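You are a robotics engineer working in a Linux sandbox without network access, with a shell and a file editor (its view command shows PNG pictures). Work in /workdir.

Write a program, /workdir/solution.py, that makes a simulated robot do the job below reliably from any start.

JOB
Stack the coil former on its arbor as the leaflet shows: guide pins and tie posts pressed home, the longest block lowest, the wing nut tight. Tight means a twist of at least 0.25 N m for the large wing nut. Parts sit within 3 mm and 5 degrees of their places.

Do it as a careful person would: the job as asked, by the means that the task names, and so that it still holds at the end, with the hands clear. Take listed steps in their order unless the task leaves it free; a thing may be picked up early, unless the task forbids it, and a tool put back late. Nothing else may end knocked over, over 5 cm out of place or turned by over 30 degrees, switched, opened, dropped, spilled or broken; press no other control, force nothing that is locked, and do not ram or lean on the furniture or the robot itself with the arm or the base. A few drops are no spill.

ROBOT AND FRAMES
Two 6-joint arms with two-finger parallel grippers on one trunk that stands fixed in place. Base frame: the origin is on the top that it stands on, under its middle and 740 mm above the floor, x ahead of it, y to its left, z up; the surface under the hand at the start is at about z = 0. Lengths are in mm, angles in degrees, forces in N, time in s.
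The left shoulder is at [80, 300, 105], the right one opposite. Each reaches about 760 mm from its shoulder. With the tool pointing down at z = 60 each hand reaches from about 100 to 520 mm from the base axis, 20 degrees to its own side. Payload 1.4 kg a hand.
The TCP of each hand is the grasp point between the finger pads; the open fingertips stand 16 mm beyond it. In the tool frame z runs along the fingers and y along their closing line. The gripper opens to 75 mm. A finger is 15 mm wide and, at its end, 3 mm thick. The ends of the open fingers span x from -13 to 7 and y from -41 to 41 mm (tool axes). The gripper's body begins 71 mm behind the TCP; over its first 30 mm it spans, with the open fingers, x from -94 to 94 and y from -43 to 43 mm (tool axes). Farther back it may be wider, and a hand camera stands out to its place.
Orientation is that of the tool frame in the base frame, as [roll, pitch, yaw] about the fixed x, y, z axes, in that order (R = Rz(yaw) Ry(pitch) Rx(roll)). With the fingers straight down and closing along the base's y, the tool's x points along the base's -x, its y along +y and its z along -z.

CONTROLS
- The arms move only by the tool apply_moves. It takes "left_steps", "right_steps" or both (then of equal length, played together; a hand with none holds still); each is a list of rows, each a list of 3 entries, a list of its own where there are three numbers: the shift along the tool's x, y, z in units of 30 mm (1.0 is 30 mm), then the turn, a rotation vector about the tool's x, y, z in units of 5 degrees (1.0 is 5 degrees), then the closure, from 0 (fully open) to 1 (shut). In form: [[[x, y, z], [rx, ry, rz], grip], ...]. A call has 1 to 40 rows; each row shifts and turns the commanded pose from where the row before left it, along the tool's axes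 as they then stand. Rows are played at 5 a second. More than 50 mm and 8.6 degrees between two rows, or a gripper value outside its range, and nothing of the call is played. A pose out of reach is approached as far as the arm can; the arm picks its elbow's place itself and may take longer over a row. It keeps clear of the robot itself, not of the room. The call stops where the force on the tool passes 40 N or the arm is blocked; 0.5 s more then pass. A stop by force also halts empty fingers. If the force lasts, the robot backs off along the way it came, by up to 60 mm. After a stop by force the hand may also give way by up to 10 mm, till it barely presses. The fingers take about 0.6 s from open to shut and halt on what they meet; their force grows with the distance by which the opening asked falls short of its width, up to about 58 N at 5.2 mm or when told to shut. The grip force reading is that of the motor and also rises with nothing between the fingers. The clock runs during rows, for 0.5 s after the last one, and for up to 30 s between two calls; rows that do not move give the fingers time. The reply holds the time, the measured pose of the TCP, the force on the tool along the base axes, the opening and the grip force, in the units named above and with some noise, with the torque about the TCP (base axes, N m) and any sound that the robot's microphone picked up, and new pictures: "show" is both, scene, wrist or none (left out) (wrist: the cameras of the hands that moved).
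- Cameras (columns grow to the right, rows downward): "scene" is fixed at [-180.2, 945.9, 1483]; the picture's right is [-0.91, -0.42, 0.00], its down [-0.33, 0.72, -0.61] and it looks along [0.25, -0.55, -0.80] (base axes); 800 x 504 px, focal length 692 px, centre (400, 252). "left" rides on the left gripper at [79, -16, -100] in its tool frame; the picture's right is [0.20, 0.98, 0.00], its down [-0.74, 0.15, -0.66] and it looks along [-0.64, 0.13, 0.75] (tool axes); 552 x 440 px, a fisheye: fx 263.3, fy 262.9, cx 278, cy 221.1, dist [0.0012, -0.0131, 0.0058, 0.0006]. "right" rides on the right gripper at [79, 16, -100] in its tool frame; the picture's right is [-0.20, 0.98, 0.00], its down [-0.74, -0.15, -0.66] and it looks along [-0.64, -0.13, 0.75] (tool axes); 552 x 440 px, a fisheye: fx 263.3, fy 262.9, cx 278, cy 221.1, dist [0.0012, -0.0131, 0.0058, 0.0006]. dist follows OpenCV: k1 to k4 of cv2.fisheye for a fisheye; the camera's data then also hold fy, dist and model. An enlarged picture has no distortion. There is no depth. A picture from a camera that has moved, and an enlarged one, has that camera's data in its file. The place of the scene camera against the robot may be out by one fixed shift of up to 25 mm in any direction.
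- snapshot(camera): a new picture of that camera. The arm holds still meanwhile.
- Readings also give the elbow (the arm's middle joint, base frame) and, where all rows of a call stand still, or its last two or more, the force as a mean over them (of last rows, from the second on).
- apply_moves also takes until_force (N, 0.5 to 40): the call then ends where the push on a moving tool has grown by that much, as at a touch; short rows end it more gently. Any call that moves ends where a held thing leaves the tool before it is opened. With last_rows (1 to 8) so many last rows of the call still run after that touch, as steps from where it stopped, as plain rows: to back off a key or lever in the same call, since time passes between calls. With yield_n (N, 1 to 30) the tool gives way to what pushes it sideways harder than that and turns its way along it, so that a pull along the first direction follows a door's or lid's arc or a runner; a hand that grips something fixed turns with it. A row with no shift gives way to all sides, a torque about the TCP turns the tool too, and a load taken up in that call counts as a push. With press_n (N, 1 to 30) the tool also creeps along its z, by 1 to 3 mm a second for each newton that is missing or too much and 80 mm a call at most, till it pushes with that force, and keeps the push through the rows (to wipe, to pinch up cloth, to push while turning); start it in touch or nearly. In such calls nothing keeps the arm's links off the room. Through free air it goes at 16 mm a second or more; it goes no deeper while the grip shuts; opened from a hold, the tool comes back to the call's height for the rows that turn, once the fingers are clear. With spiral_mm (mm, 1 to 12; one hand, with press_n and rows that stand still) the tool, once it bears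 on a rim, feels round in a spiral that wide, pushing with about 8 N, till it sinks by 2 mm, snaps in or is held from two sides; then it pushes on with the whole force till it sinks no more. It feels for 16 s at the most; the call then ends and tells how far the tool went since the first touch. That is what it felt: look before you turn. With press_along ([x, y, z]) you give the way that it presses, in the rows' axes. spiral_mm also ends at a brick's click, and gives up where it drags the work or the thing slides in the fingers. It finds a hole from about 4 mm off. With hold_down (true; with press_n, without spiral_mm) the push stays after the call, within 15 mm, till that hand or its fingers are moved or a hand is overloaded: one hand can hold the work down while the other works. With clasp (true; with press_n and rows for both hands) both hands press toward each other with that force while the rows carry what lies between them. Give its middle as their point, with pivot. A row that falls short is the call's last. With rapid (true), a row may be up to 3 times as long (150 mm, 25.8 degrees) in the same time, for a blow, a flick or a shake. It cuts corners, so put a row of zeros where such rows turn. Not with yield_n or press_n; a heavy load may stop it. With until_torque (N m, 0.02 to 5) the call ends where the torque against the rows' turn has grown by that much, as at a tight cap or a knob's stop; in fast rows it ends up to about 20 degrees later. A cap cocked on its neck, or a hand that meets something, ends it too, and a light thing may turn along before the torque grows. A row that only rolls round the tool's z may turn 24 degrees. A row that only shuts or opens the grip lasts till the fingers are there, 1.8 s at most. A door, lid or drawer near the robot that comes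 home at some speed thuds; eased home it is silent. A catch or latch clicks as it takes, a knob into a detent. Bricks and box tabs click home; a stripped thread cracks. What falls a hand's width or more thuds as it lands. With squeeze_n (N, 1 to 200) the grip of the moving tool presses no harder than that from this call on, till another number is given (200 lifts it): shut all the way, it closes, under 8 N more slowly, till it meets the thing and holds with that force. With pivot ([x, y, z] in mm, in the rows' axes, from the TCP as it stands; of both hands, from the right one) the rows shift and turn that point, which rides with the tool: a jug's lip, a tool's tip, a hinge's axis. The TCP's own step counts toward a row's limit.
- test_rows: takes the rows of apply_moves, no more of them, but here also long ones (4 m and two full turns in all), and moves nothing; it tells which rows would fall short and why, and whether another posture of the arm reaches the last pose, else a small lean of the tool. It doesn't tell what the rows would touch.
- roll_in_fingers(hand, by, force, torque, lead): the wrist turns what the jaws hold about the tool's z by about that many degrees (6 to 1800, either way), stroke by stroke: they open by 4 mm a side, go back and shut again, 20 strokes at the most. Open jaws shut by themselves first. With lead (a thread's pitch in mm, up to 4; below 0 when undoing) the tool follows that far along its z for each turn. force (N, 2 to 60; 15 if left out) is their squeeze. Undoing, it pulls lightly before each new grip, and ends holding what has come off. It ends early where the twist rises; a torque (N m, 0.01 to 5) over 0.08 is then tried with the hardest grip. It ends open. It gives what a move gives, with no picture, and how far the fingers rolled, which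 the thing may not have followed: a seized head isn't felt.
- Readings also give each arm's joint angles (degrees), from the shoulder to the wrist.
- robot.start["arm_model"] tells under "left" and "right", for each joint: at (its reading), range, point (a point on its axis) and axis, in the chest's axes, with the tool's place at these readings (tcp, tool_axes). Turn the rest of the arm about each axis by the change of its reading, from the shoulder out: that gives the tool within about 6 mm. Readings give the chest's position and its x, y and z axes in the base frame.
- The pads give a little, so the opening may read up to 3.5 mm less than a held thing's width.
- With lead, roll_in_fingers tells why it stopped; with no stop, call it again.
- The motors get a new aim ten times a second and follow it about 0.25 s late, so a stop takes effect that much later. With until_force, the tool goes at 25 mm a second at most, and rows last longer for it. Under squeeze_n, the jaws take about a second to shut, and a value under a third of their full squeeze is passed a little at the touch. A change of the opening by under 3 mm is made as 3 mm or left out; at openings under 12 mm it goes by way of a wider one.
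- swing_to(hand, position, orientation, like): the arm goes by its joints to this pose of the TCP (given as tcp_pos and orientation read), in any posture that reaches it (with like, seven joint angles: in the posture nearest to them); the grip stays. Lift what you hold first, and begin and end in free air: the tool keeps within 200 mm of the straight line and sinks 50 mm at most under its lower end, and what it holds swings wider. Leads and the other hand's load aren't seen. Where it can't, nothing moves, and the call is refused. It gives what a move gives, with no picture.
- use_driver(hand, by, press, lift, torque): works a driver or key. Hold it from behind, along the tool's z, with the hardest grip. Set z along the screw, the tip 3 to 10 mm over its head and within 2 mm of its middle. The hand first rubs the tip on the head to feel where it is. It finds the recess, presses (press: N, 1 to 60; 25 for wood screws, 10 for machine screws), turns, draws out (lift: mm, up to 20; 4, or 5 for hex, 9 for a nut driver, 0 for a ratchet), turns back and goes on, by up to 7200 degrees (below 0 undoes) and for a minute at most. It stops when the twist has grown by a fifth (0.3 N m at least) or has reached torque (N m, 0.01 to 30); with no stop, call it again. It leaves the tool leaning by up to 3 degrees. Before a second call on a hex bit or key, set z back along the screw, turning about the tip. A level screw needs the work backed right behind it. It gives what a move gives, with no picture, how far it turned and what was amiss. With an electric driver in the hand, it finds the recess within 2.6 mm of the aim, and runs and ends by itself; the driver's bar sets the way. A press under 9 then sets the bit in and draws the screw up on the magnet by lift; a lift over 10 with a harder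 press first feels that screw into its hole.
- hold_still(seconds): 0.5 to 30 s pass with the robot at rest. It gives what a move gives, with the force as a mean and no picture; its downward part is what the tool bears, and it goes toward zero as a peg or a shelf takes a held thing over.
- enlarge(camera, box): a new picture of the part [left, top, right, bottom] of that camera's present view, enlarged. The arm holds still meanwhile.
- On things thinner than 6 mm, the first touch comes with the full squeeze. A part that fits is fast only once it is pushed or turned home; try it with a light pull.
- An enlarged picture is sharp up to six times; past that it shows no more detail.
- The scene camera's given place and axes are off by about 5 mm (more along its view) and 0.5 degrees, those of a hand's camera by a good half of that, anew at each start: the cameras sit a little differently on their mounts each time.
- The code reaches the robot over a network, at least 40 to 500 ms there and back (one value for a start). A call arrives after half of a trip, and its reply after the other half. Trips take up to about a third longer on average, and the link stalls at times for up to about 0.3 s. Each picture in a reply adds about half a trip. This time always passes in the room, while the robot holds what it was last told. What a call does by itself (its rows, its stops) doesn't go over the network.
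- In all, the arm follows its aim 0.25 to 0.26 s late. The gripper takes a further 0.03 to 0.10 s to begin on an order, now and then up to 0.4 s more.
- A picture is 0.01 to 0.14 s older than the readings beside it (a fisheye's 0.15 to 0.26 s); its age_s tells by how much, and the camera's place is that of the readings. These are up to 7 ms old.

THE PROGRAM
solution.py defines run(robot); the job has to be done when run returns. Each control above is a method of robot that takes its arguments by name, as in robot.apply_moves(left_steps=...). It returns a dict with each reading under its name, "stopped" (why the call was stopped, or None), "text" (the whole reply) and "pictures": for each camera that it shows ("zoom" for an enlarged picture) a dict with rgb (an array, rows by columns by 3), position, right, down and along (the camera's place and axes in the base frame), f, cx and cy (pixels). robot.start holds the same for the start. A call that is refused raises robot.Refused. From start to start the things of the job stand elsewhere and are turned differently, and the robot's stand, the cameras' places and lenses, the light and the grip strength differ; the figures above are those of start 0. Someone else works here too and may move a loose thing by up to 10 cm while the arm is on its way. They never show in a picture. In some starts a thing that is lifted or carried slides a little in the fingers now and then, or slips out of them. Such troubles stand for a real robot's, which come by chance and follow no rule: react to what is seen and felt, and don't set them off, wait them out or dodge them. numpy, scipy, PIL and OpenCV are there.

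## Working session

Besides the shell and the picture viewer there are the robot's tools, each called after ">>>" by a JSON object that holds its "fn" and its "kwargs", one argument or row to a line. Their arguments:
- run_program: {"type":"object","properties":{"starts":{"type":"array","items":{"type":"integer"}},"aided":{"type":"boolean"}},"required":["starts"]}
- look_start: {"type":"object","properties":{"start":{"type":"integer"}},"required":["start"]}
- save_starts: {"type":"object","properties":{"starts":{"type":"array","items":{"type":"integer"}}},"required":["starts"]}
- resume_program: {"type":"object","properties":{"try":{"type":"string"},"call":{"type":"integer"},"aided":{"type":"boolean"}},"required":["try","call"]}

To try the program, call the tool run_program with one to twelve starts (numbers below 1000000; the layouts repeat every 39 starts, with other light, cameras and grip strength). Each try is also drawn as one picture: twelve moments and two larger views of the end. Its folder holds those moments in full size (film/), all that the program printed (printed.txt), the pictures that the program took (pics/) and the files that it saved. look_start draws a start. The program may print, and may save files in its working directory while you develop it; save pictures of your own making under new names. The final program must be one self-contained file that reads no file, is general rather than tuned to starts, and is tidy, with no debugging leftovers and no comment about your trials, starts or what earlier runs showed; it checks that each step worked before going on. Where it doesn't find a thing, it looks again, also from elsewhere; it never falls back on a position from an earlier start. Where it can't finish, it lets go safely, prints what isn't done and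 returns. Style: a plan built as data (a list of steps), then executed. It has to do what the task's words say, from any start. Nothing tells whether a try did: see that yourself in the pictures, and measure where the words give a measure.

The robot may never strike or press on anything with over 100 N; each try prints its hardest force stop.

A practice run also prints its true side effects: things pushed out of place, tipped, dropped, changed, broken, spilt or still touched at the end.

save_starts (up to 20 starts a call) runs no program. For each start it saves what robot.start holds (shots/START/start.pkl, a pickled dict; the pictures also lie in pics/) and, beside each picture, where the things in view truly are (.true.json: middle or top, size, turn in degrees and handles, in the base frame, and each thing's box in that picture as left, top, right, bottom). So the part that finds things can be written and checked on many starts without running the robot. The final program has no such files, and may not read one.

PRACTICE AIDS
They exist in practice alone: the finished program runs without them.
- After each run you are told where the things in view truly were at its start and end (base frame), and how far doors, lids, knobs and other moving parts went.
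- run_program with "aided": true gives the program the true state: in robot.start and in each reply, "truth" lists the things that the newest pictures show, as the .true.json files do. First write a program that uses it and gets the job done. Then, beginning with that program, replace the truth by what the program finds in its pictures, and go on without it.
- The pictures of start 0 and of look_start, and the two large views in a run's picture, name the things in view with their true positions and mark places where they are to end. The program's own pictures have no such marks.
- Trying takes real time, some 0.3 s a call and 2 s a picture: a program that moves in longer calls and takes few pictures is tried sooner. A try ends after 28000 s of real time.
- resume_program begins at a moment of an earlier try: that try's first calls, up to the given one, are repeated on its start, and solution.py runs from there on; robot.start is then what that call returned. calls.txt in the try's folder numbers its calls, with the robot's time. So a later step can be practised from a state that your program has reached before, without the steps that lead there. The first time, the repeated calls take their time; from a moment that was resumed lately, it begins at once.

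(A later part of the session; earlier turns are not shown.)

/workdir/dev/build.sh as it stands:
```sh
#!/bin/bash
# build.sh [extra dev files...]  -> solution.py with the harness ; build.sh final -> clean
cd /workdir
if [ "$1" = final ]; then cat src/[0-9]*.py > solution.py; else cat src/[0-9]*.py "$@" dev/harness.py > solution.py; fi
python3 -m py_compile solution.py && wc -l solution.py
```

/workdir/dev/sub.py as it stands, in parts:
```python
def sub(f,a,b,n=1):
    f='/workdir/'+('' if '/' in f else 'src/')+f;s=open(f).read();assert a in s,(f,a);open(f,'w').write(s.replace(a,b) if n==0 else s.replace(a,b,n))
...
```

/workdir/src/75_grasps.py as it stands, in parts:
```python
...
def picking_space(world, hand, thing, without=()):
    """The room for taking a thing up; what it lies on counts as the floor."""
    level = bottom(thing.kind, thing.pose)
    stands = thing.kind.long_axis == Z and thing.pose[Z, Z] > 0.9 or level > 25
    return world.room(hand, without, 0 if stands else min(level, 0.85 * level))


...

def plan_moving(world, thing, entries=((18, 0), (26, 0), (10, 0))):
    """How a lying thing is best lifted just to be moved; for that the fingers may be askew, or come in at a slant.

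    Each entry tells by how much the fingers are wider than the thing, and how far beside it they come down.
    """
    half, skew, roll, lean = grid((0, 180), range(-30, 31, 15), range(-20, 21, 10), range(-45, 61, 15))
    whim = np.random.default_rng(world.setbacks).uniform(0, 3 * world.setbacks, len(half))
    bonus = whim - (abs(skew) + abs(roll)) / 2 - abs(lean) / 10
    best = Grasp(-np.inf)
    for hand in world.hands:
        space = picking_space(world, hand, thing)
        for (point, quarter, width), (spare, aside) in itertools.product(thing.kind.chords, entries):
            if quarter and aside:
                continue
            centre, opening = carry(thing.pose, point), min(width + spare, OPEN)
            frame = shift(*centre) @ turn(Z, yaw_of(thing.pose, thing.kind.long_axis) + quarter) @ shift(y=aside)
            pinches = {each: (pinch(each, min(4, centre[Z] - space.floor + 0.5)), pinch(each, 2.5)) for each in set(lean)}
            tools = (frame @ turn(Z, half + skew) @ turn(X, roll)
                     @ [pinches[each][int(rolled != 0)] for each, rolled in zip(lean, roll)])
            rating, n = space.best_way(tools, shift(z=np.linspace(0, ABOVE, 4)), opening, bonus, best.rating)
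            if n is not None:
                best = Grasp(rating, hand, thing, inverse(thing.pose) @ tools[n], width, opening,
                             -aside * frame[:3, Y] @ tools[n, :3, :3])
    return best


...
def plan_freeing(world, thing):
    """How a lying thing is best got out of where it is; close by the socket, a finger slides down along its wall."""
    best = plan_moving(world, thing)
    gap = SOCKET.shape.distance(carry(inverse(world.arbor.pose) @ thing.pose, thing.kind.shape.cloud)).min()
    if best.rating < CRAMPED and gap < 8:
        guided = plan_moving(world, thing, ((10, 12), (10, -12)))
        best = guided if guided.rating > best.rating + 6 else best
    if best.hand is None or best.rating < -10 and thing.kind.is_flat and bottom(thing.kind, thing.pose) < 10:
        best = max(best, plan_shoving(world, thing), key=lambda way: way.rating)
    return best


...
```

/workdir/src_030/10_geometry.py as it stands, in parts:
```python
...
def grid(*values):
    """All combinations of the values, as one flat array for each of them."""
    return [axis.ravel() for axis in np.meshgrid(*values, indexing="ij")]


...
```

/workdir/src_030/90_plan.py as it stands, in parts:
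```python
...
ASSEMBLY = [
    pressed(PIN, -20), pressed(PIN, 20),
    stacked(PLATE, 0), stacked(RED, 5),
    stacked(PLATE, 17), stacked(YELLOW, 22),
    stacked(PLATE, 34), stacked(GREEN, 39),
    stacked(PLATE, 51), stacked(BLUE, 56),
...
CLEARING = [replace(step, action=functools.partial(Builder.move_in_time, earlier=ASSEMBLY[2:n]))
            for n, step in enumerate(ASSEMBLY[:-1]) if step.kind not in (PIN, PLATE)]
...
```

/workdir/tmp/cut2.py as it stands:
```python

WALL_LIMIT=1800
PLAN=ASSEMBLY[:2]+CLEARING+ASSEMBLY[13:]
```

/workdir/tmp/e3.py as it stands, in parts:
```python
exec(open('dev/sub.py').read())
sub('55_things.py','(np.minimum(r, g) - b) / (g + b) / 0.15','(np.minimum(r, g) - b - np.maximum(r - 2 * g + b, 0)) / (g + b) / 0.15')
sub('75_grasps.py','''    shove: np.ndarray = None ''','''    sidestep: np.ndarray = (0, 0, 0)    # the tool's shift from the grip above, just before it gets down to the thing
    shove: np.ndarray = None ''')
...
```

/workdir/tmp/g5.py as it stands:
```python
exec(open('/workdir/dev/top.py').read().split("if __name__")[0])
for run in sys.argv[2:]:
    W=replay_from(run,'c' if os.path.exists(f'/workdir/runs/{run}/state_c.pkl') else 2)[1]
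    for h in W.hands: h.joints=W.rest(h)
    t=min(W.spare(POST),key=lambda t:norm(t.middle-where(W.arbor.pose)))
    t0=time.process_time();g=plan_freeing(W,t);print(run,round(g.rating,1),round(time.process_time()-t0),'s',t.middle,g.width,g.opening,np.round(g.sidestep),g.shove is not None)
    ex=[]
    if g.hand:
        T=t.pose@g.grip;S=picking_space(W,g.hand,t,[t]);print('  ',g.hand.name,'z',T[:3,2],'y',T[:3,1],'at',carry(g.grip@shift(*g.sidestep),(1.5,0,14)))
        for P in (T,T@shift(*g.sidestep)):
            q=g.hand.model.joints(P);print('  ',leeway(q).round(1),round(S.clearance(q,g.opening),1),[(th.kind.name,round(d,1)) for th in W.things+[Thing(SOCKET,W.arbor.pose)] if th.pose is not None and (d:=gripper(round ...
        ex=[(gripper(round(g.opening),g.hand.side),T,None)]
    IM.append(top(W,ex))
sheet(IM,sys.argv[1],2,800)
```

```bash
cd /workdir && export OMP_NUM_THREADS=1 && python - <<'EOF'
exec(open('dev/sub.py').read())
sub('75_grasps.py','''def plan_moving(world, thing, entries=((18, 0), (26, 0), (10, 0))):
    """How a lying thing is best lifted just to be moved; for that the fingers may be askew, or come in at a slant.

    Each entry tells by how much the fingers are wider than the thing, and how far beside it they come down.
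    """
    half, skew, roll, lean = grid((0, 180), range(-30, 31, 15), range(-20, 21, 10), range(-45, 61, 15))
''','''def plan_moving(world, thing, guided=False):
    """How a lying thing is best lifted just to be moved; for that the fingers may be askew, or come in at a slant.

    Guided fingers come down beside the grip, and then step toward it till one of them slides along what is there.
    """
    half, skew, roll, lean = grid((0, 180), (0,) if guided else range(-30, 31, 15), range(-20, 21, 10), range(-45, 61, 15))
    entries = ((10, 12), (10, -12)) if guided else ((18, 0), (26, 0), (10, 0))
''')
sub('75_grasps.py','''        space = picking_space(world, hand, thing)
''','''        space = picking_space(world, hand, thing, [thing] * guided)
''')
sub('75_grasps.py','''plan_moving(world, thing, ((10, 12), (10, -12)))''','''plan_moving(world, thing, guided=True)''')
EOF
dev/build.sh dev/dbg.py tmp/cut2.py; python tmp/g5.py tmp/s.png 029_start250 030_start289 029_start258 030_start297 030_start310 029_start271
```

```text
2383 solution.py
029_start250 1.7 14 s [452.35 -48.58   5.19] 13 23 [ -0. -12.  -0.] False
   right z [-0.1   0.49 -0.87] y [ 0.98  0.19 -0.  ] at [-0.41 -0.   21.06]
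   21.1 4.6 [('tie post', np.float64(-2.1)), ('socket', np.float64(4.6))]
   20.9 -5.3 [('arbor', np.float64(1.4)), ('tie post', np.float64(5.2)), ('socket', np.float64(-5.3))]
030_start289 2.1 12 s [452.27 -54.4    9.74] 13 23 [ -0. -12.  -0.] False
   right z [-0.05  0.25 -0.97] y [0.98 0.2  0.  ] at [ 0.65 -0.   18.19]
   18.3 4.2 [('tie post', np.float64(-1.9)), ('socket', np.float64(4.2))]
   18.0 -2.7 [('arbor', np.float64(1.5)), ('tie post', np.float64(5.2)), ('socket', np.float64(-2.7))]
029_start258 5.4 11 s [336.44 163.38   5.91] 13 23 [ 0. 12.  0.] False
   left z [ 0.04 -0.26 -0.97] y [0.99 0.17 0.  ] at [ 0.64 -0.   15.85]
   45.0 5.3 [('post block', np.float64(5.3)), ('tie post', np.float64(-1.9)), ('socket', np.float64(6.4))]
   44.4 -2.6 [('arbor', np.float64(3.8)), ('tie post', np.float64(5.2)), ('guide pin', np.float64(4.9)), ('socket', np.float64(-2.6))]
030_start297 0.9 16 s [340.08 170.18   1.08] 13 23 [ 0. 12. -0.] False
   left z [ 0.1  -0.49 -0.87] y [0.98 0.19 0.  ] at [-0.5   0.   17.54]
   39.3 4.3 [('post block', np.float64(8.5)), ('tie post', np.float64(-2.0)), ('socket', np.float64(4.3))]
   41.8 -3.8 [('arbor', np.float64(1.0)), ('tie post', np.float64(5.2)), ('guide pin', np.float64(7.4)), ('guide pin', np.float64(0.5)), ('socket', np.float64(-3.8))]
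030_start310 0.3 13 s [451.57 -22.95   4.82] 13 23 [ -0. -12.  -2.] False
   right z [ 0.12  0.13 -0.98] y [0.67 0.72 0.17] at [ 0.5  -0.09 16.9 ]
   31.5 4.8 [('arbor', np.float64(8.8)), ('tie post', np.float64(-2.1)), ('guide pin', np.float64(7.9)), ('socket', np.float64(4.8))]
   33.7 -3.3 [('arbor', np.float64(4.0)), ('tie post', np.float64(5.0)), ('guide pin', np.float64(7.1)), ('guide pin', np.float64(-3.3)), ('socket', np.float64(-0.6))]
029_start271 -6.8 18 s [447.1  -22.44   1.82] 13 23 [ -0. -12.  -2.] False
   right z [ 0.12  0.13 -0.98] y [0.67 0.72 0.17] at [ 0.5  -0.09 16.91]
   32.5 2.4 [('arbor', np.float64(6.4)), ('tie post', np.float64(-2.1)), ('guide pin', np.float64(7.3)), ('socket', np.float64(2.4))]
   34.6 -3.7 [('arbor', np.float64(1.7)), ('tie post', np.float64(5.0)), ('guide pin', np.float64(6.3)), ('guide pin', np.float64(-3.7)), ('socket', np.float64(-2.7))]
```

View /workdir/tmp/s.png

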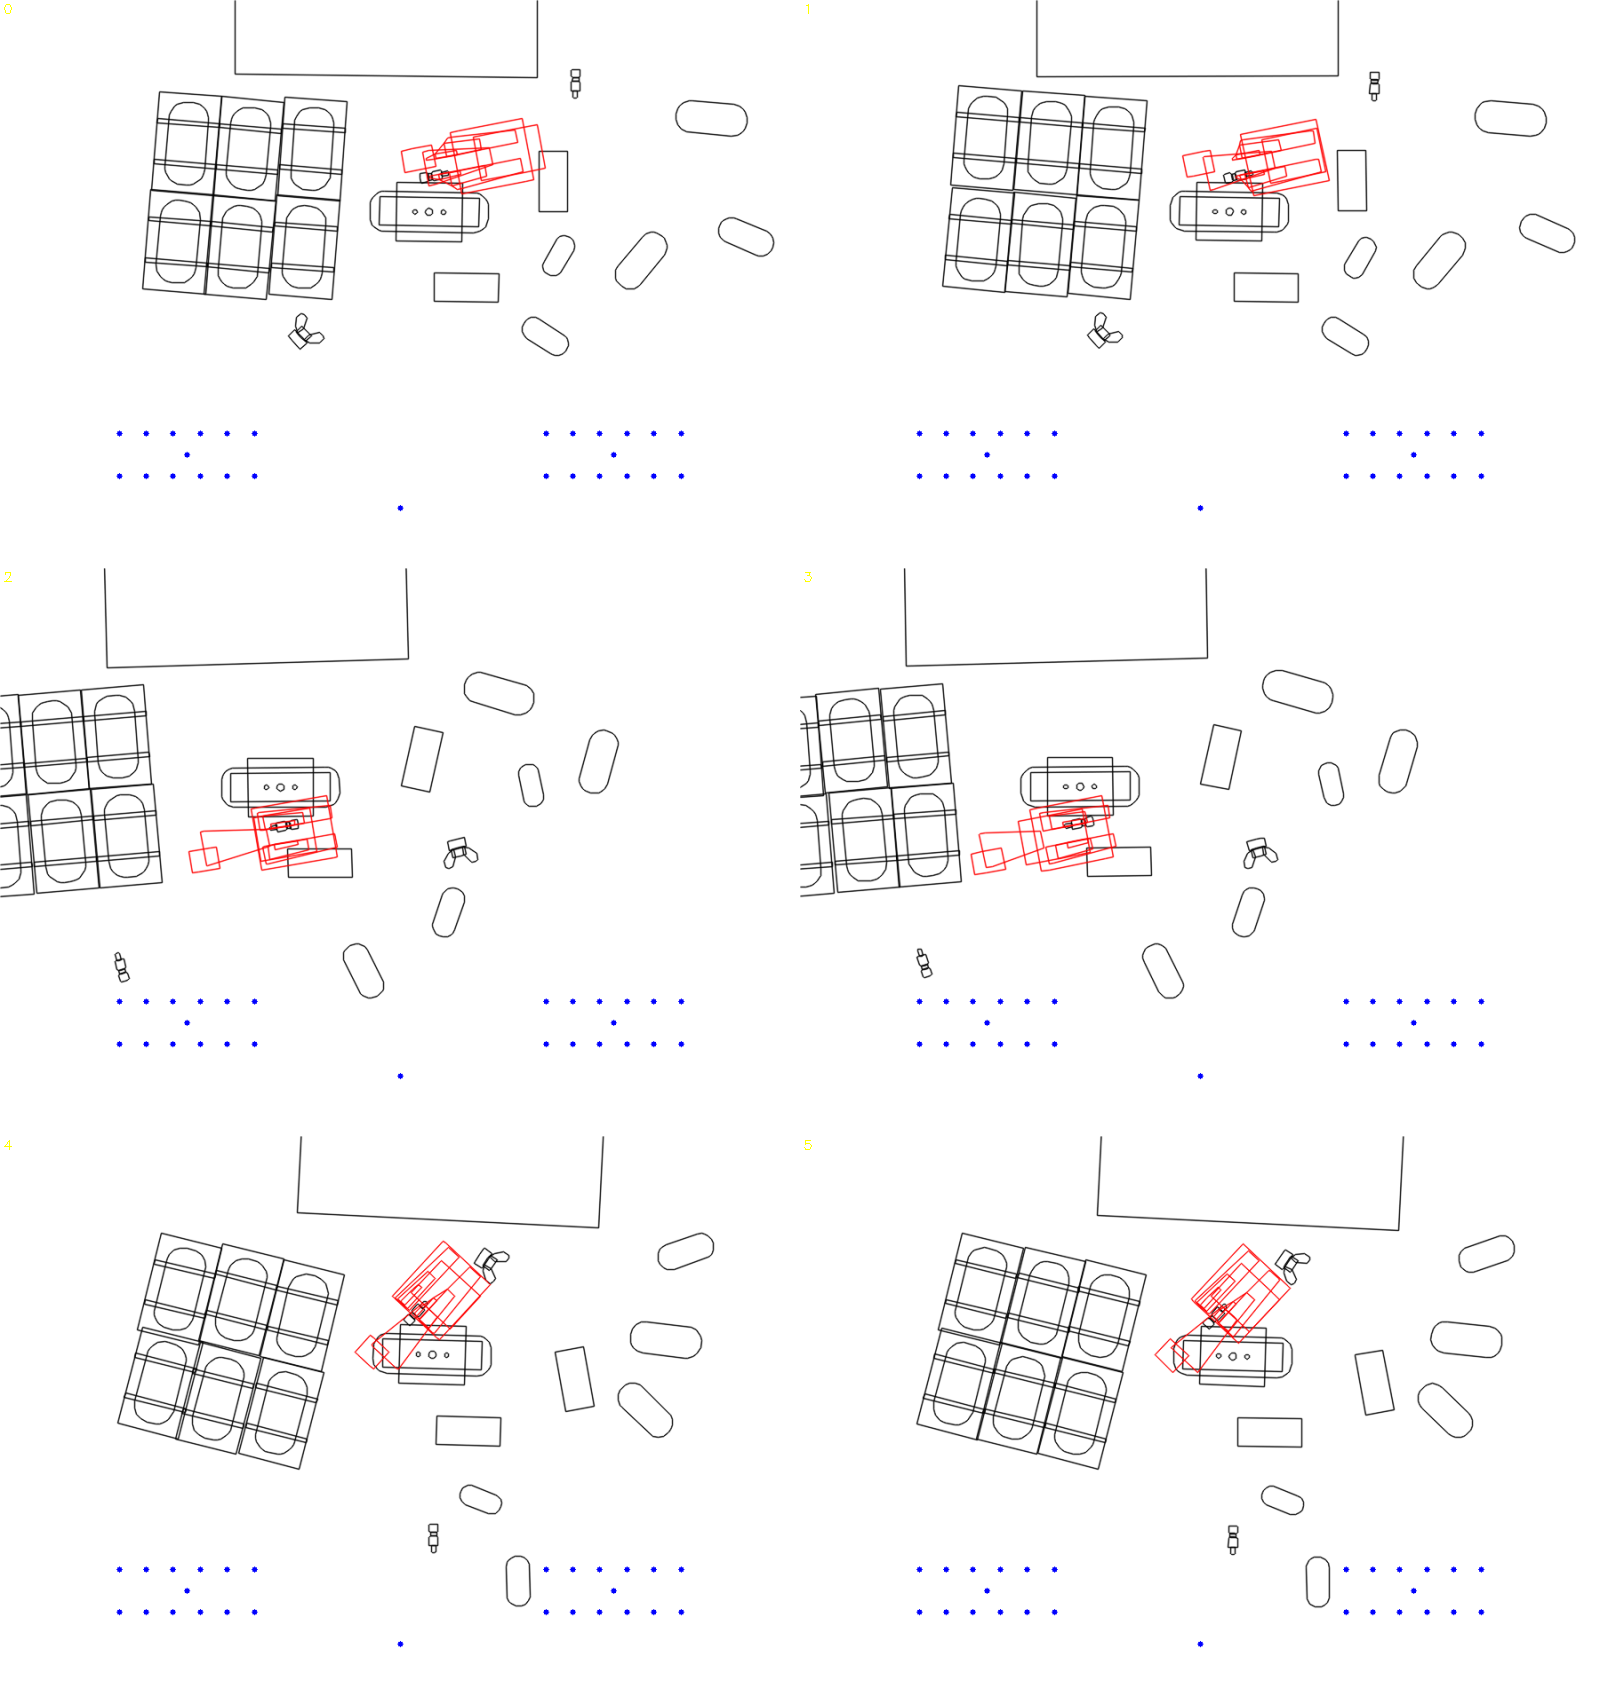

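```bash
cd /workdir && cat src/70_world.py src/40_hand.py
```

```text
# ------------------------------------------------------------------------------------------------------- world

TALLEST, LOWEST_FLIGHT = 120.0, 10.0    # floors for the hands while something is lost, and while nothing is
UNSEEN = Kind("unseen", Shape([box((280, 430), (-260, 260), (110, BASE_TOP + SHAFT)),     # arbor and leaflet
                               box((530, 570), (-450, 450), (110, 260))], step=20, spacing=20))


def steepness(sight):
    return np.degrees(np.arcsin(-sight[..., Z]))


class World:
    """The two hands and all that is known about the table."""

    def __init__(self, robot):
        self.hands = left, right = Hand(robot, "left"), Hand(robot, "right")
        left.partner, right.partner = right, left
        self.arbor = Thing(ARBOR)
        self.things = [self.arbor, Thing(UNSEEN, np.eye(4))]
        self.things += [Thing(kind) for kind, count in LOOSE.items() for _ in range(count)]
        self.bench = np.array([(-60.0, -420.0), (680.0, 420.0)])
        self.floor = TALLEST            # the hands stay above this
        self.last_seen = None           # where a thing was that has been lost
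        self.setbacks = 0               # in the present step; each of them leads to other grips and viewpoints
        self.calibration = Calibration(self.hands, self.arbor)

    def all(self, kind):
        return [thing for thing in self.things if thing.kind is kind]

    def lost(self, kind):
        return [thing for thing in self.all(kind) if thing.pose is None]

    def bodies(self, without=()):
        """All that stands or lies somewhere, as (shape, pose, allowance)."""
        held = [hand.held for hand in self.hands]
        bodies = [(thing.kind.shape, thing.pose, 0.3 if thing.placed or thing is self.arbor else 2.0)
                  for thing in self.things if thing.pose is not None and thing not in (*without, *held)]
        return bodies + ([] if self.arbor.pose is None else [(SOCKET.shape, self.arbor.pose, -0.5)])

    def blockers(self, *without):
        """All that may hide something from a camera."""
        loads = [(hand.held.kind.shape, hand.load, 1.5) for hand in self.hands
                 if hand.held not in (None, *without)]
        return self.bodies(without) + loads + [(gripper(round(hand.opening)), hand.pose, 1.0) for hand in self.hands]

    def go(self, hand, joints, opening=None):
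        """Take a free way to these joint angles, first setting the fingers to the opening if one is given."""
        if opening:
            hand.prepare_grip(opening)
        if abs(joints - hand.joints).max() > 2:
            hand.follow(Space(self, hand).route(joints), CARRY if hand.held else TRAVEL)
            hand.model.offset = np.zeros(3)
        elif hand.grip_is_due:
            hand.play([hand.aim])
        if not hand.anchored:
            hand.anchor()

    def rest(self, hand):
        """The joint angles in which an arm waits; it swings outward the more the arbor stands on its side."""
        outward = 0 if self.arbor.pose is None else np.clip(15 + hand.side * self.arbor.pose[Y, 3] / 5, 0, 50)
        return REST - [outward, 0, 0, 0, 0, 0]

    def park(self, hand):
        self.go(hand, self.rest(hand))

    def room(self, hand, without=(), floor=0):
        """The space that a hand has to work in while the other waits."""
        return Space(self, hand, without, self.rest(hand.partner), floor)

    def look_at(self, hand, target, distances, cost, blockers=()):
        self.go(hand, Space(self, hand).vantage(np.asarray(target, float), distances, cost, blockers), OPEN)
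        return View(hand, hand.picture())

    def closeup(self, hand, point, span):
        """An enlarged view of about so many mm round a point."""
        whole = View(hand, hand.first_picture)
        half = np.clip(span / 2 / norm(point - whole.eye) * whole.picture["f"], 46, 150)
        centre = np.clip(whole.pixels(point), half, np.array(whole.image.shape[1::-1]) - half)
        return View(hand, hand.picture(np.concatenate([centre - half, centre + half]).round().astype(int).tolist()))

    # -- getting to know the arms

    def sight_fingers(self, view):
        """Learn from the open fingers how the camera sits on its mount."""
        shape = Shape(fingers(view.hand.opening, 2), step=2)
        guesses = [shift(*view.pose[:3, Z] * depth) @ view.tool for depth in range(-8, 9, 2)]
        found = best_of(fit(shape, view.tool, view.pose, ArmModel.SPREAD[9:15], [view], None, guess=guess)
                        for guess in align(shape, guesses, 6, [view], None)[:3])
        if found.support > 0.3:
            self.calibration.add(view, found, of_arbor=False)

    def sight_arbor(self, view, start, doubt, blockers=()):
        """Fit the arbor in the camera's frame; the camera's place and aim are in doubt by so many degrees."""
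        tilts = np.linspace(-doubt, doubt, 5 if doubt > 2 else 3 if doubt > 0.5 else 1) * (doubt > 0.5)
        guesses = [start @ turn(X, a) @ turn(Y, b) @ turn(Z, c) for a in tilts for b in tilts for c in tilts[::2]]
        spread = doubt * np.array([4, 4, 4, 1, 1, 1])
        return best_of(fit(ARBOR.shape, start, view.pose, spread, [view], blockers, guess=guess)
                       for guess in align(ARBOR.shape, guesses, 2 + 7 * doubt, [view], blockers)[:6])

    def find_arbor(self, hand):
        for y in (0, 130, -130, 260, -260, 60, -60):
            view = self.look_at(hand, (360, y, 80), (330, 370, 410, 450),
                                lambda joints, sight: abs(steepness(sight) - 48) + 0.1 * norm(joints - REST))
            for rough in search(ARBOR, view, [], self.bench, 5, spread=(20, 20, 15, 4, 4, 6)):
                if rough.support > 0.4:
                    level = shift(*where(rough.pose)[:2], BASE_TOP) @ turn(Z, yaw_of(rough.pose) % 180)
                    found = self.sight_arbor(view, level, 5)
                    if found.support > 0.72 and found.seen > 0.6:
                        self.arbor.pose = level
                        self.calibration.add(view, found)
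                        self.calibration.solve(4)
                        return view
        raise Setback("the arbor was not found")

    def calibrate(self, hand, views):
        """Look at the arbor from postures as unlike as can be, and correct the arm's model by what is seen."""
        def cost(joints, sight):
            unlike = cdist(joints * weights, np.array([REST] + [view.joints for view in views]) * weights).min(1)
            return np.maximum(abs(steepness(sight) - 42) - 17, 0) * 5 - unlike

        weights = np.array([1, 1, 0.8, 0.6, 0.8, 0.4])
        for _ in range(12):
            self.bench = BENCH + where(self.arbor.pose)[:2]
            with contextlib.suppress(Setback):
                self.go(hand, Space(self, hand).vantage(carry(self.arbor.pose, (0, 0, 45)), (230, 280, 330), cost))
            views.append(View(hand, hand.picture()))
            known = sum(of_arbor for _, of_arbor, *_ in self.calibration.sightings[hand])
            found = self.sight_arbor(views[-1], self.arbor.pose, (6, 4, 3, 2, 1.5, 1)[min(known, 5)])
            if found.support > 0.7:
                self.calibration.add(views[-1], found)
                self.sight_fingers(views[-1])
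                self.calibration.solve(3)
                if known >= 6:
                    return views
        raise Setback(f"the {hand.name} camera does not make out the arbor")

    def get_ready(self):
        """Calibrate both arms, and find the leaflet, which leans back behind the arbor, and the parts."""
        left, right = self.hands
        for hand in self.hands:
            hand.anchor()
            self.sight_fingers(View(hand, hand.first_picture))
        self.park(right)
        views = self.calibrate(left, [self.find_arbor(left)])
        self.park(left)
        views += self.calibrate(right, [])
        self.things.remove(self.all(UNSEEN)[0])
        for view in views:
            view.pose = view.hand.model.camera(view.joints)
        starts = [shift(*where(self.arbor.pose)[:2]) @ shift(x, y) @ turn(Y, 30)
                  for x in (170, 190, 210) for y in range(-100, 101, 25)]
        fits = [fit(LEAFLET.shape, start, shift(*where(start)), (20, 20, 1, 0.3, 1, 5), views, self.bodies(),
                    (12, 10, 7, 4, 2)) for start in starts]
        self.things.append(Thing(LEAFLET, best_of(fits).pose))
        self.find_lost()

    # -- finding the loose things

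    def locate(self, kind, pose, view, blockers, enough=0.55):
        """The fit for a thing that should be at this pose, or failing that near it, if the view bears that out."""
        middle, fits = shift(*carry(pose, kind.shape.middle)), []
        spreads = [LYING] if self.last_seen is None else [LYING, LEANING]
        for reach, turns, rises in ((6, (-5, 0, 5), 0), (20, range(-24, 25, 6), (-6, 0, 6))):
            guesses = list(about(middle, *grid(turns, rises)) @ pose)
            if kind is NUT:
                guesses += guesses_at(kind, (*where(middle)[:2], bottom(kind, pose)))
            fits.append(best_fit(kind, view, guesses, reach, spreads, blockers, 6 if kind is NUT else 3))
            if fits[0].support > 0.7:
                break
        found = best_of(fits)
        if found.support > enough and found.seen > 0.5 and looks_like(kind, view, found.pose, blockers) > 0.2:
            return found
        return None

    def locate_pin(self, pose, view, blockers, reach=3):
        """Likewise for a pin that stands in its block, where it may lean a little."""
        neck = pose @ shift(z=20)
        guesses = [neck @ turn(X, a) @ turn(Y, b) @ shift(z=-20) for a in (-2.5, 0, 2.5) for b in (-2.5, 0, 2.5)]
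        spread = (reach / 2, reach / 2, reach / 3, 2.5, 2.5, 0.01)
        found = best_of(fit(PIN.shape, pose, neck, spread, [view], blockers, guess=guess)
                        for guess in align(PIN.shape, guesses, reach, [view], blockers)[:4])
        return found if found.support > 0.55 else None

    def spot(self, kind, view):
        """Give lost things of this kind a place where the view, and a closer one, show them."""
        fallen = self.last_seen is not None
        on_tray = kind is PLATE and not fallen
        candidates = search(kind, view, self.blockers(), self.bench, len(self.lost(kind)) + 2, RIB_TOP * on_tray)
        if fallen:
            candidates = itertools.chain(candidates, search_fallen(kind, view, self.blockers(), self.bench, self.last_seen))
        for found in candidates:
            blockers = self.blockers()
            middle = carry(found.pose, kind.shape.middle)
            gap = min(shape.distance(carry(inverse(pose), [middle]))[0] for shape, pose, _ in blockers)
            if (found.support < 0.4 or found.seen < 0.6 or gap < (0.5 if fallen else 3)
                    or looks_like(kind, view, found.pose, blockers) < 0.2):
                continue
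            if kind.shape.radius < 30 or found.support < 0.8 or kind in LOOKALIKES or fallen:
                close = self.closeup(view.hand, middle, 200)
                found = self.locate(kind, found.pose, close, blockers)
                if found and kind in LOOKALIKES:
                    rivals = [best_fit(rival, close, guesses_at(rival, middle[:2], yaw_of(found.pose)), 14, [LYING], blockers)
                              for rival in LOOKALIKES if rival is not kind]
                    if found.support < max([0.65] + [rival.support for rival in rivals]):
                        continue
            if found:
                self.lost(kind)[0].pose = found.pose
                if on_tray:
                    self.things.append(Thing(RIBS, found.pose))
                if not self.lost(kind):
                    return

    def spot_pins(self, view):
        """Give lost pins a place where they stand in their block."""
        block = self.all(PIN_BLOCK)[0].pose
        for x in (-25, 25):
            pose = block @ shift(x, 0, 5)
            taken = any(pin.pose is not None and norm(where(pin.pose) - where(pose)) < 10 for pin in self.all(PIN))
            blockers = self.blockers()
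            if self.lost(PIN) and not taken and view.shows(carry(pose, [(0, 0, 40), (0, 0, 108)]), blockers).all():
                found = self.locate_pin(pose, self.closeup(view.hand, carry(pose, (0, 0, 65)), 180), blockers)
                if found:
                    self.lost(PIN)[0].pose = found.pose

    def tall_bodies(self):
        return [body for body in self.bodies() if carry(body[1], body[0].corners)[:, Z].max() > 32]

    def places_near(self, point, radius):
        """A grid of the places on the table round a point that are free and within reach."""
        cells = box(*(np.arange(low + 30, high - 20, 40) for low, high in self.bench.T), (10,))
        reach = cdist(cells, [arm_base(1), arm_base(-1)]).min(1)
        room = np.min([shape.distance(carry(inverse(pose), cells + (0, 0, up)))
                       for shape, pose, _ in self.tall_bodies() for up in (0, 30)], 0)
        near = norm((cells - point)[:, :2]) < radius
        return cells[near & (reach > 90) & (reach < 680) & (cells[:, X] > 20) & (room > 5)]

    def survey(self, cells, near, steep):
        """Look these places over, down at this angle and outward from a point, till every loose thing is found."""
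        tall, unseen = self.tall_bodies(), np.ones(len(cells), bool)
        while unseen.any() and any(self.lost(kind) for kind in LOOSE):
            crowd = (cdist(cells, cells[unseen]) < 170).sum(1)
            best = np.argmax(np.where(unseen, np.sqrt(crowd) - norm((cells - near)[:, :2]) / 90, -np.inf))
            hand = self.hands[int(cells[best, Y] < 0)]
            unseen &= norm(cells - cells[best]) > 50
            try:
                self.floor = TALLEST
                self.park(hand.partner)
                view = self.look_at(hand, cells[best], (260, 300, 340, 380, 420), lambda joints, sight: (
                    abs(steepness(sight) - steep) + 0.1 * norm(joints - hand.joints)), tall)
            except Setback:
                continue
            finally:
                self.floor = LOWEST_FLIGHT
            for kind in LOOSE:
                if kind is PIN and not self.lost(PIN_BLOCK):
                    self.spot_pins(view)
                if self.lost(kind) and (kind is not PIN or self.last_seen is not None):
                    self.spot(kind, view)
            ring = cells[:, None] + [(40, 0, 0), (-40, 0, 0), (0, 40, 0), (0, -40, 0)]
            clear = view.shows(ring.reshape(-1, 3), []).reshape(-1, 4).all(1)
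            unseen &= ~(clear & view.shows(cells, tall) & (unit(view.eye - cells)[:, Z] > 0.65))

    def find_lost(self):
        """Search round where something was last seen, farther with each setback, or else the whole table."""
        near = where(self.arbor.pose) if self.last_seen is None else self.last_seen
        for n, steep in enumerate(np.roll((62, 50, 72), -(self.setbacks // 2))):
            radius = np.inf if self.last_seen is None else 100 if n else 150 * self.setbacks
            self.survey(self.places_near(near, radius), near, steep)
            self.survey(carry(self.arbor.pose, NOOKS), near, steep)
            if len(self.lost(PIN)) == LOOSE[PIN] and n < 2:
                self.all(PIN_BLOCK)[0].pose = self.all(POST_BLOCK)[0].pose = None


# ------------------------------------------------------------------------------------------------------- hands

BRISK, TRAVEL, CARRY, SLOW, GENTLE = 80.0, 36.0, 26.0, 10.0, 6.5        # mm a row
WEIGHT = 0.6                                                            # of a part, roughly


def camera_pose(picture):
    pose = shift(*picture["position"])
    axes = np.column_stack([picture["right"], picture["down"], picture["along"]])
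    pose[:3, :3] = Rotation.from_matrix(axes).as_matrix()
    return pose


def strides(poses):
    """The size of each step between poses, in mm; a degree counts as five."""
    steps = untwist(inverse(poses[:-1]) @ poses[1:])
    return np.maximum(norm(steps[:, :3]), 5 * norm(steps[:, 3:]))


class Hand:
    """One arm, steered joint by joint so that friction and softness can be allowed for."""

    def __init__(self, robot, name):
        self.robot, self.name, self.side = robot, name, 1 if name == "left" else -1
        self.partner = None
        self.aim = None
        self.anchored = False                           # whether the aim is known to be the robot's commanded pose
        self.barred = []                                # postures on the way to which the arm was stopped
        self.snapped = False                            # whether its load has been heard to snap home
        self.take(robot.start)
        self.first_picture = robot.start["pictures"][name]
        self.model = ArmModel(self.side, inverse(self.reading) @ camera_pose(self.first_picture))
        self.extra_trail = np.zeros((2, 6))             # what this arm has been seen to trail by beyond the rule
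        self.closure = 0.0
        self.grip_is_due = False                        # whether the closure has yet to be sent
        grey = self.first_picture["rgb"][350:430, 210:310].mean((0, 1))                 # the gripper's own body
        self.balance = np.float32(grey.mean() / grey)
        self.held = None                                # the thing in the fingers
        self.hold = None                                # its pose in the tool frame

    def take(self, reply):
        self.reading = shift(*reply[self.name + "_tcp_pos"])
        self.reading[:3, :3] = Rotation.from_euler("xyz", reply[self.name + "_orientation"], degrees=True).as_matrix()
        self.opening = reply[self.name + "_grip_width"]
        self.force = np.array(reply.get(self.name + "_mean force", reply[self.name + "_ft_force"]))
        self.torque = np.array(reply[self.name + "_torque"])
        for sound in re.findall("snap|pop", reply.get("heard") or ""):
            self.snapped = sound == "snap"
        joints = backward(self.reading, self.side)
        if np.isnan(joints).any():
            joints = np.delete(reply[self.name + "_joint angles"], 2)
        if self.aim is None:
            self.aim = joints
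        self.joints = joints - BACKLASH * np.clip((self.aim - joints) / (0.5 * FRICTION), -1, 1)

    @property
    def pose(self):
        return self.model.tool(self.joints)

    @property
    def load(self):
        """The pose of the thing in the fingers."""
        return self.pose @ self.hold

    @property
    def has_dropped(self):
        return self.held is not None and self.opening < self.held.kind.width - 4.5

    @property
    def shape(self):
        return gripper(round(self.opening), self.side)

    def anchor(self):
        """Tell the arm to stay where it is; rows count from the commanded pose, and after this that is known."""
        pose = self.reading
        self.aim = backward(pose, self.side)
        angles = Rotation.from_matrix(pose[:3, :3]).as_euler("xyz", degrees=True)
        self.anchored = False
        with contextlib.suppress(self.robot.Refused):
            self.take(self.robot.swing_to(hand=self.name, position=where(pose).tolist(), orientation=angles.tolist()))
            self.anchored = True

    def call(self, control, **arguments):
        try:
            return getattr(self.robot, control)(**arguments)
        except self.robot.Refused as refusal:
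            raise Setback(f"{control} was refused: {refusal}") from refusal

    def play(self, aims, rest=2, **options):
        """Send these joint aims as rows, after the grip if that is due, and then some rows of rest."""
        aims = np.vstack([self.aim, *aims])
        parts = np.ceil(strides(forward(aims, self.side)) / (123 if options.get("rapid") else 41)).clip(1).astype(int)
        aims = [a + (b - a) * (n + 1) / count for a, b, count in zip(aims, aims[1:], parts) for n in range(count)]
        aims = [self.aim] * self.grip_is_due + aims + aims[-1:] * rest
        for first in range(0, len(aims), 40):
            poses = forward([self.aim] + aims[first:first + 40], self.side)
            steps = untwist(inverse(poses[:-1]) @ poses[1:])
            rows = [[(step[:3] / 30).tolist(), (step[3:] / 5).tolist(), self.closure] for step in steps]
            reply = self.call("apply_moves", **{self.name + "_steps": rows}, show="none", **options)
            self.aim, self.grip_is_due = aims[first + len(rows) - 1], False
            self.take(reply)
            short = re.search(r"out of reach\D*(\d+)", reply["text"])
            if reply["stopped"] or short:
                self.anchor()
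                self.partner.anchor()                   # a stop resets the commanded pose of both arms
            if short:
                self.barred.append(aims[-1])
                if first + int(short[1]) > 2:
                    self.play(aims[first + int(short[1]) - 3::-1][:4], rest=0)          # back the way it came
            if reply["stopped"] or short:
                raise Setback(f"the {self.name} arm was stopped: {reply['stopped'] or 'out of reach'}")

    def follow(self, path, pace=TRAVEL, free=True, strain=0.0, **options):
        """Go through these joint angles, easing in and out.

        Each joint is aimed past its place by what it trails, and by the strain where the tool is to push meanwhile.
        """
        path = np.vstack([self.joints, *path])
        path = np.vstack([np.linspace(a, b, 6)[:-1] for a, b in zip(path, path[1:])] + [path[-1]])
        length = np.concatenate([[0], np.cumsum(strides(forward(path, self.side)))]) + 1e-6 * np.arange(len(path))
        count = math.ceil(length[-1] / pace) + 2
        speed = np.minimum(np.minimum(np.arange(count) + 1, count - np.arange(count)), 3)
        marks = np.cumsum(speed) / speed.sum() * length[-1]
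        places = np.column_stack([np.interp(marks, length, column) for column in path.T])
        aims, aim, reached, way = [], self.aim, self.joints, np.zeros(6)
        for place in places:
            moves = abs(place - reached) > np.where(way * (place - reached) > 0, 0, 0.1)
            way = np.where(moves, np.sign(place - reached), way)
            aim = np.where(moves, place + np.where(way > 0, *self.trail(place)), aim)
            reached = np.where(moves, place, reached)
            aims.append(aim + strain)
        self.play(aims, **options)
        if free:
            self.learn_trail(way * (abs(places[-1] - places[max(-4, -count)]) > 0.5))

    def trail(self, joints):
        lift = (0, 0, WEIGHT if self.held else 0)
        return (trailing(joints, self.side) + self.extra_trail
                + deflection(joints, self.side, lift, where(forward(joints, self.side))))

    def learn_trail(self, way):
        misses = self.aim - self.joints - self.trail(self.joints)
        if abs(misses).min(0).max() > 3:
            self.barred.append(self.aim)
            self.anchor()
            raise Setback(f"the {self.name} arm did not get where it was sent")
        self.extra_trail += 0.15 * (way == [[1], [-1]]) * misses.clip(-0.4, 0.4)

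    def relax(self):
        """Take the aims back toward the joints, till the arm would not spring anywhere if it came free."""
        for _ in range(4):
            upper, lower = self.trail(self.joints)
            strain = self.aim - self.joints
            if np.maximum(strain - upper, lower - strain).max() < 0.7:
                return
            self.ease_to(self.joints + strain.clip(0.6 * lower, 0.6 * upper))

    def ease_to(self, aim):
        self.play(np.linspace(self.aim, aim, 2 + int(abs(aim - self.aim).max() / 2.5))[1:], rest=1)

    def line(self, *poses, pace=SLOW, **options):
        """Go straight from one pose of the tool to the next."""
        poses = np.array([self.pose, *poses])
        path = self.model.joints(np.vstack([between(a, b, np.linspace(0, 1, 2 + int(length / 15))[1:])
                                            for a, b, length in zip(poses, poses[1:], strides(poses))]))
        if leeway(path).min() < -3:
            raise Setback(f"the {self.name} arm cannot reach so far")
        self.follow(path.clip(LOWEST, HIGHEST), pace, **options)

    def push(self, pose, force, point):
        """Aim at a pose of the tool, and so far past it that it pushes there with this force at a point."""
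        if strides(np.array([self.pose, pose]))[0] > 50:
            raise Setback(f"the {self.name} hand is not where it should push")
        aim = self.model.joints(pose) + deflection(self.joints, self.side, force, point)
        self.ease_to(aim.clip(LOWEST + 1, HIGHEST - 1))

    def prepare_grip(self, opening):
        """Have the fingers go to this opening as the next move begins."""
        closure = float(np.clip(1 - opening / OPEN, 0, 1))
        if closure != self.closure:
            if opening:
                self.relax()
            self.closure, self.opening, self.grip_is_due = closure, max(self.opening, opening), True

    def grip(self, opening):
        self.prepare_grip(opening)
        self.play([self.aim], rest=1)

    def picture(self, zoom=None):
        if zoom is None:
            return self.call("snapshot", camera=self.name)["pictures"][self.name]
        return self.call("enlarge", camera=self.name, box=zoom)["pictures"]["zoom"]
```

```bash
cd /workdir && cat > tmp/cut3.py <<'EOF'

WALL_LIMIT=1500
PLAN=ASSEMBLY[:2]+CLEARING
EOF
dev/build.sh dev/dbg.py tmp/cut3.py
```

```text
2383 solution.py
```

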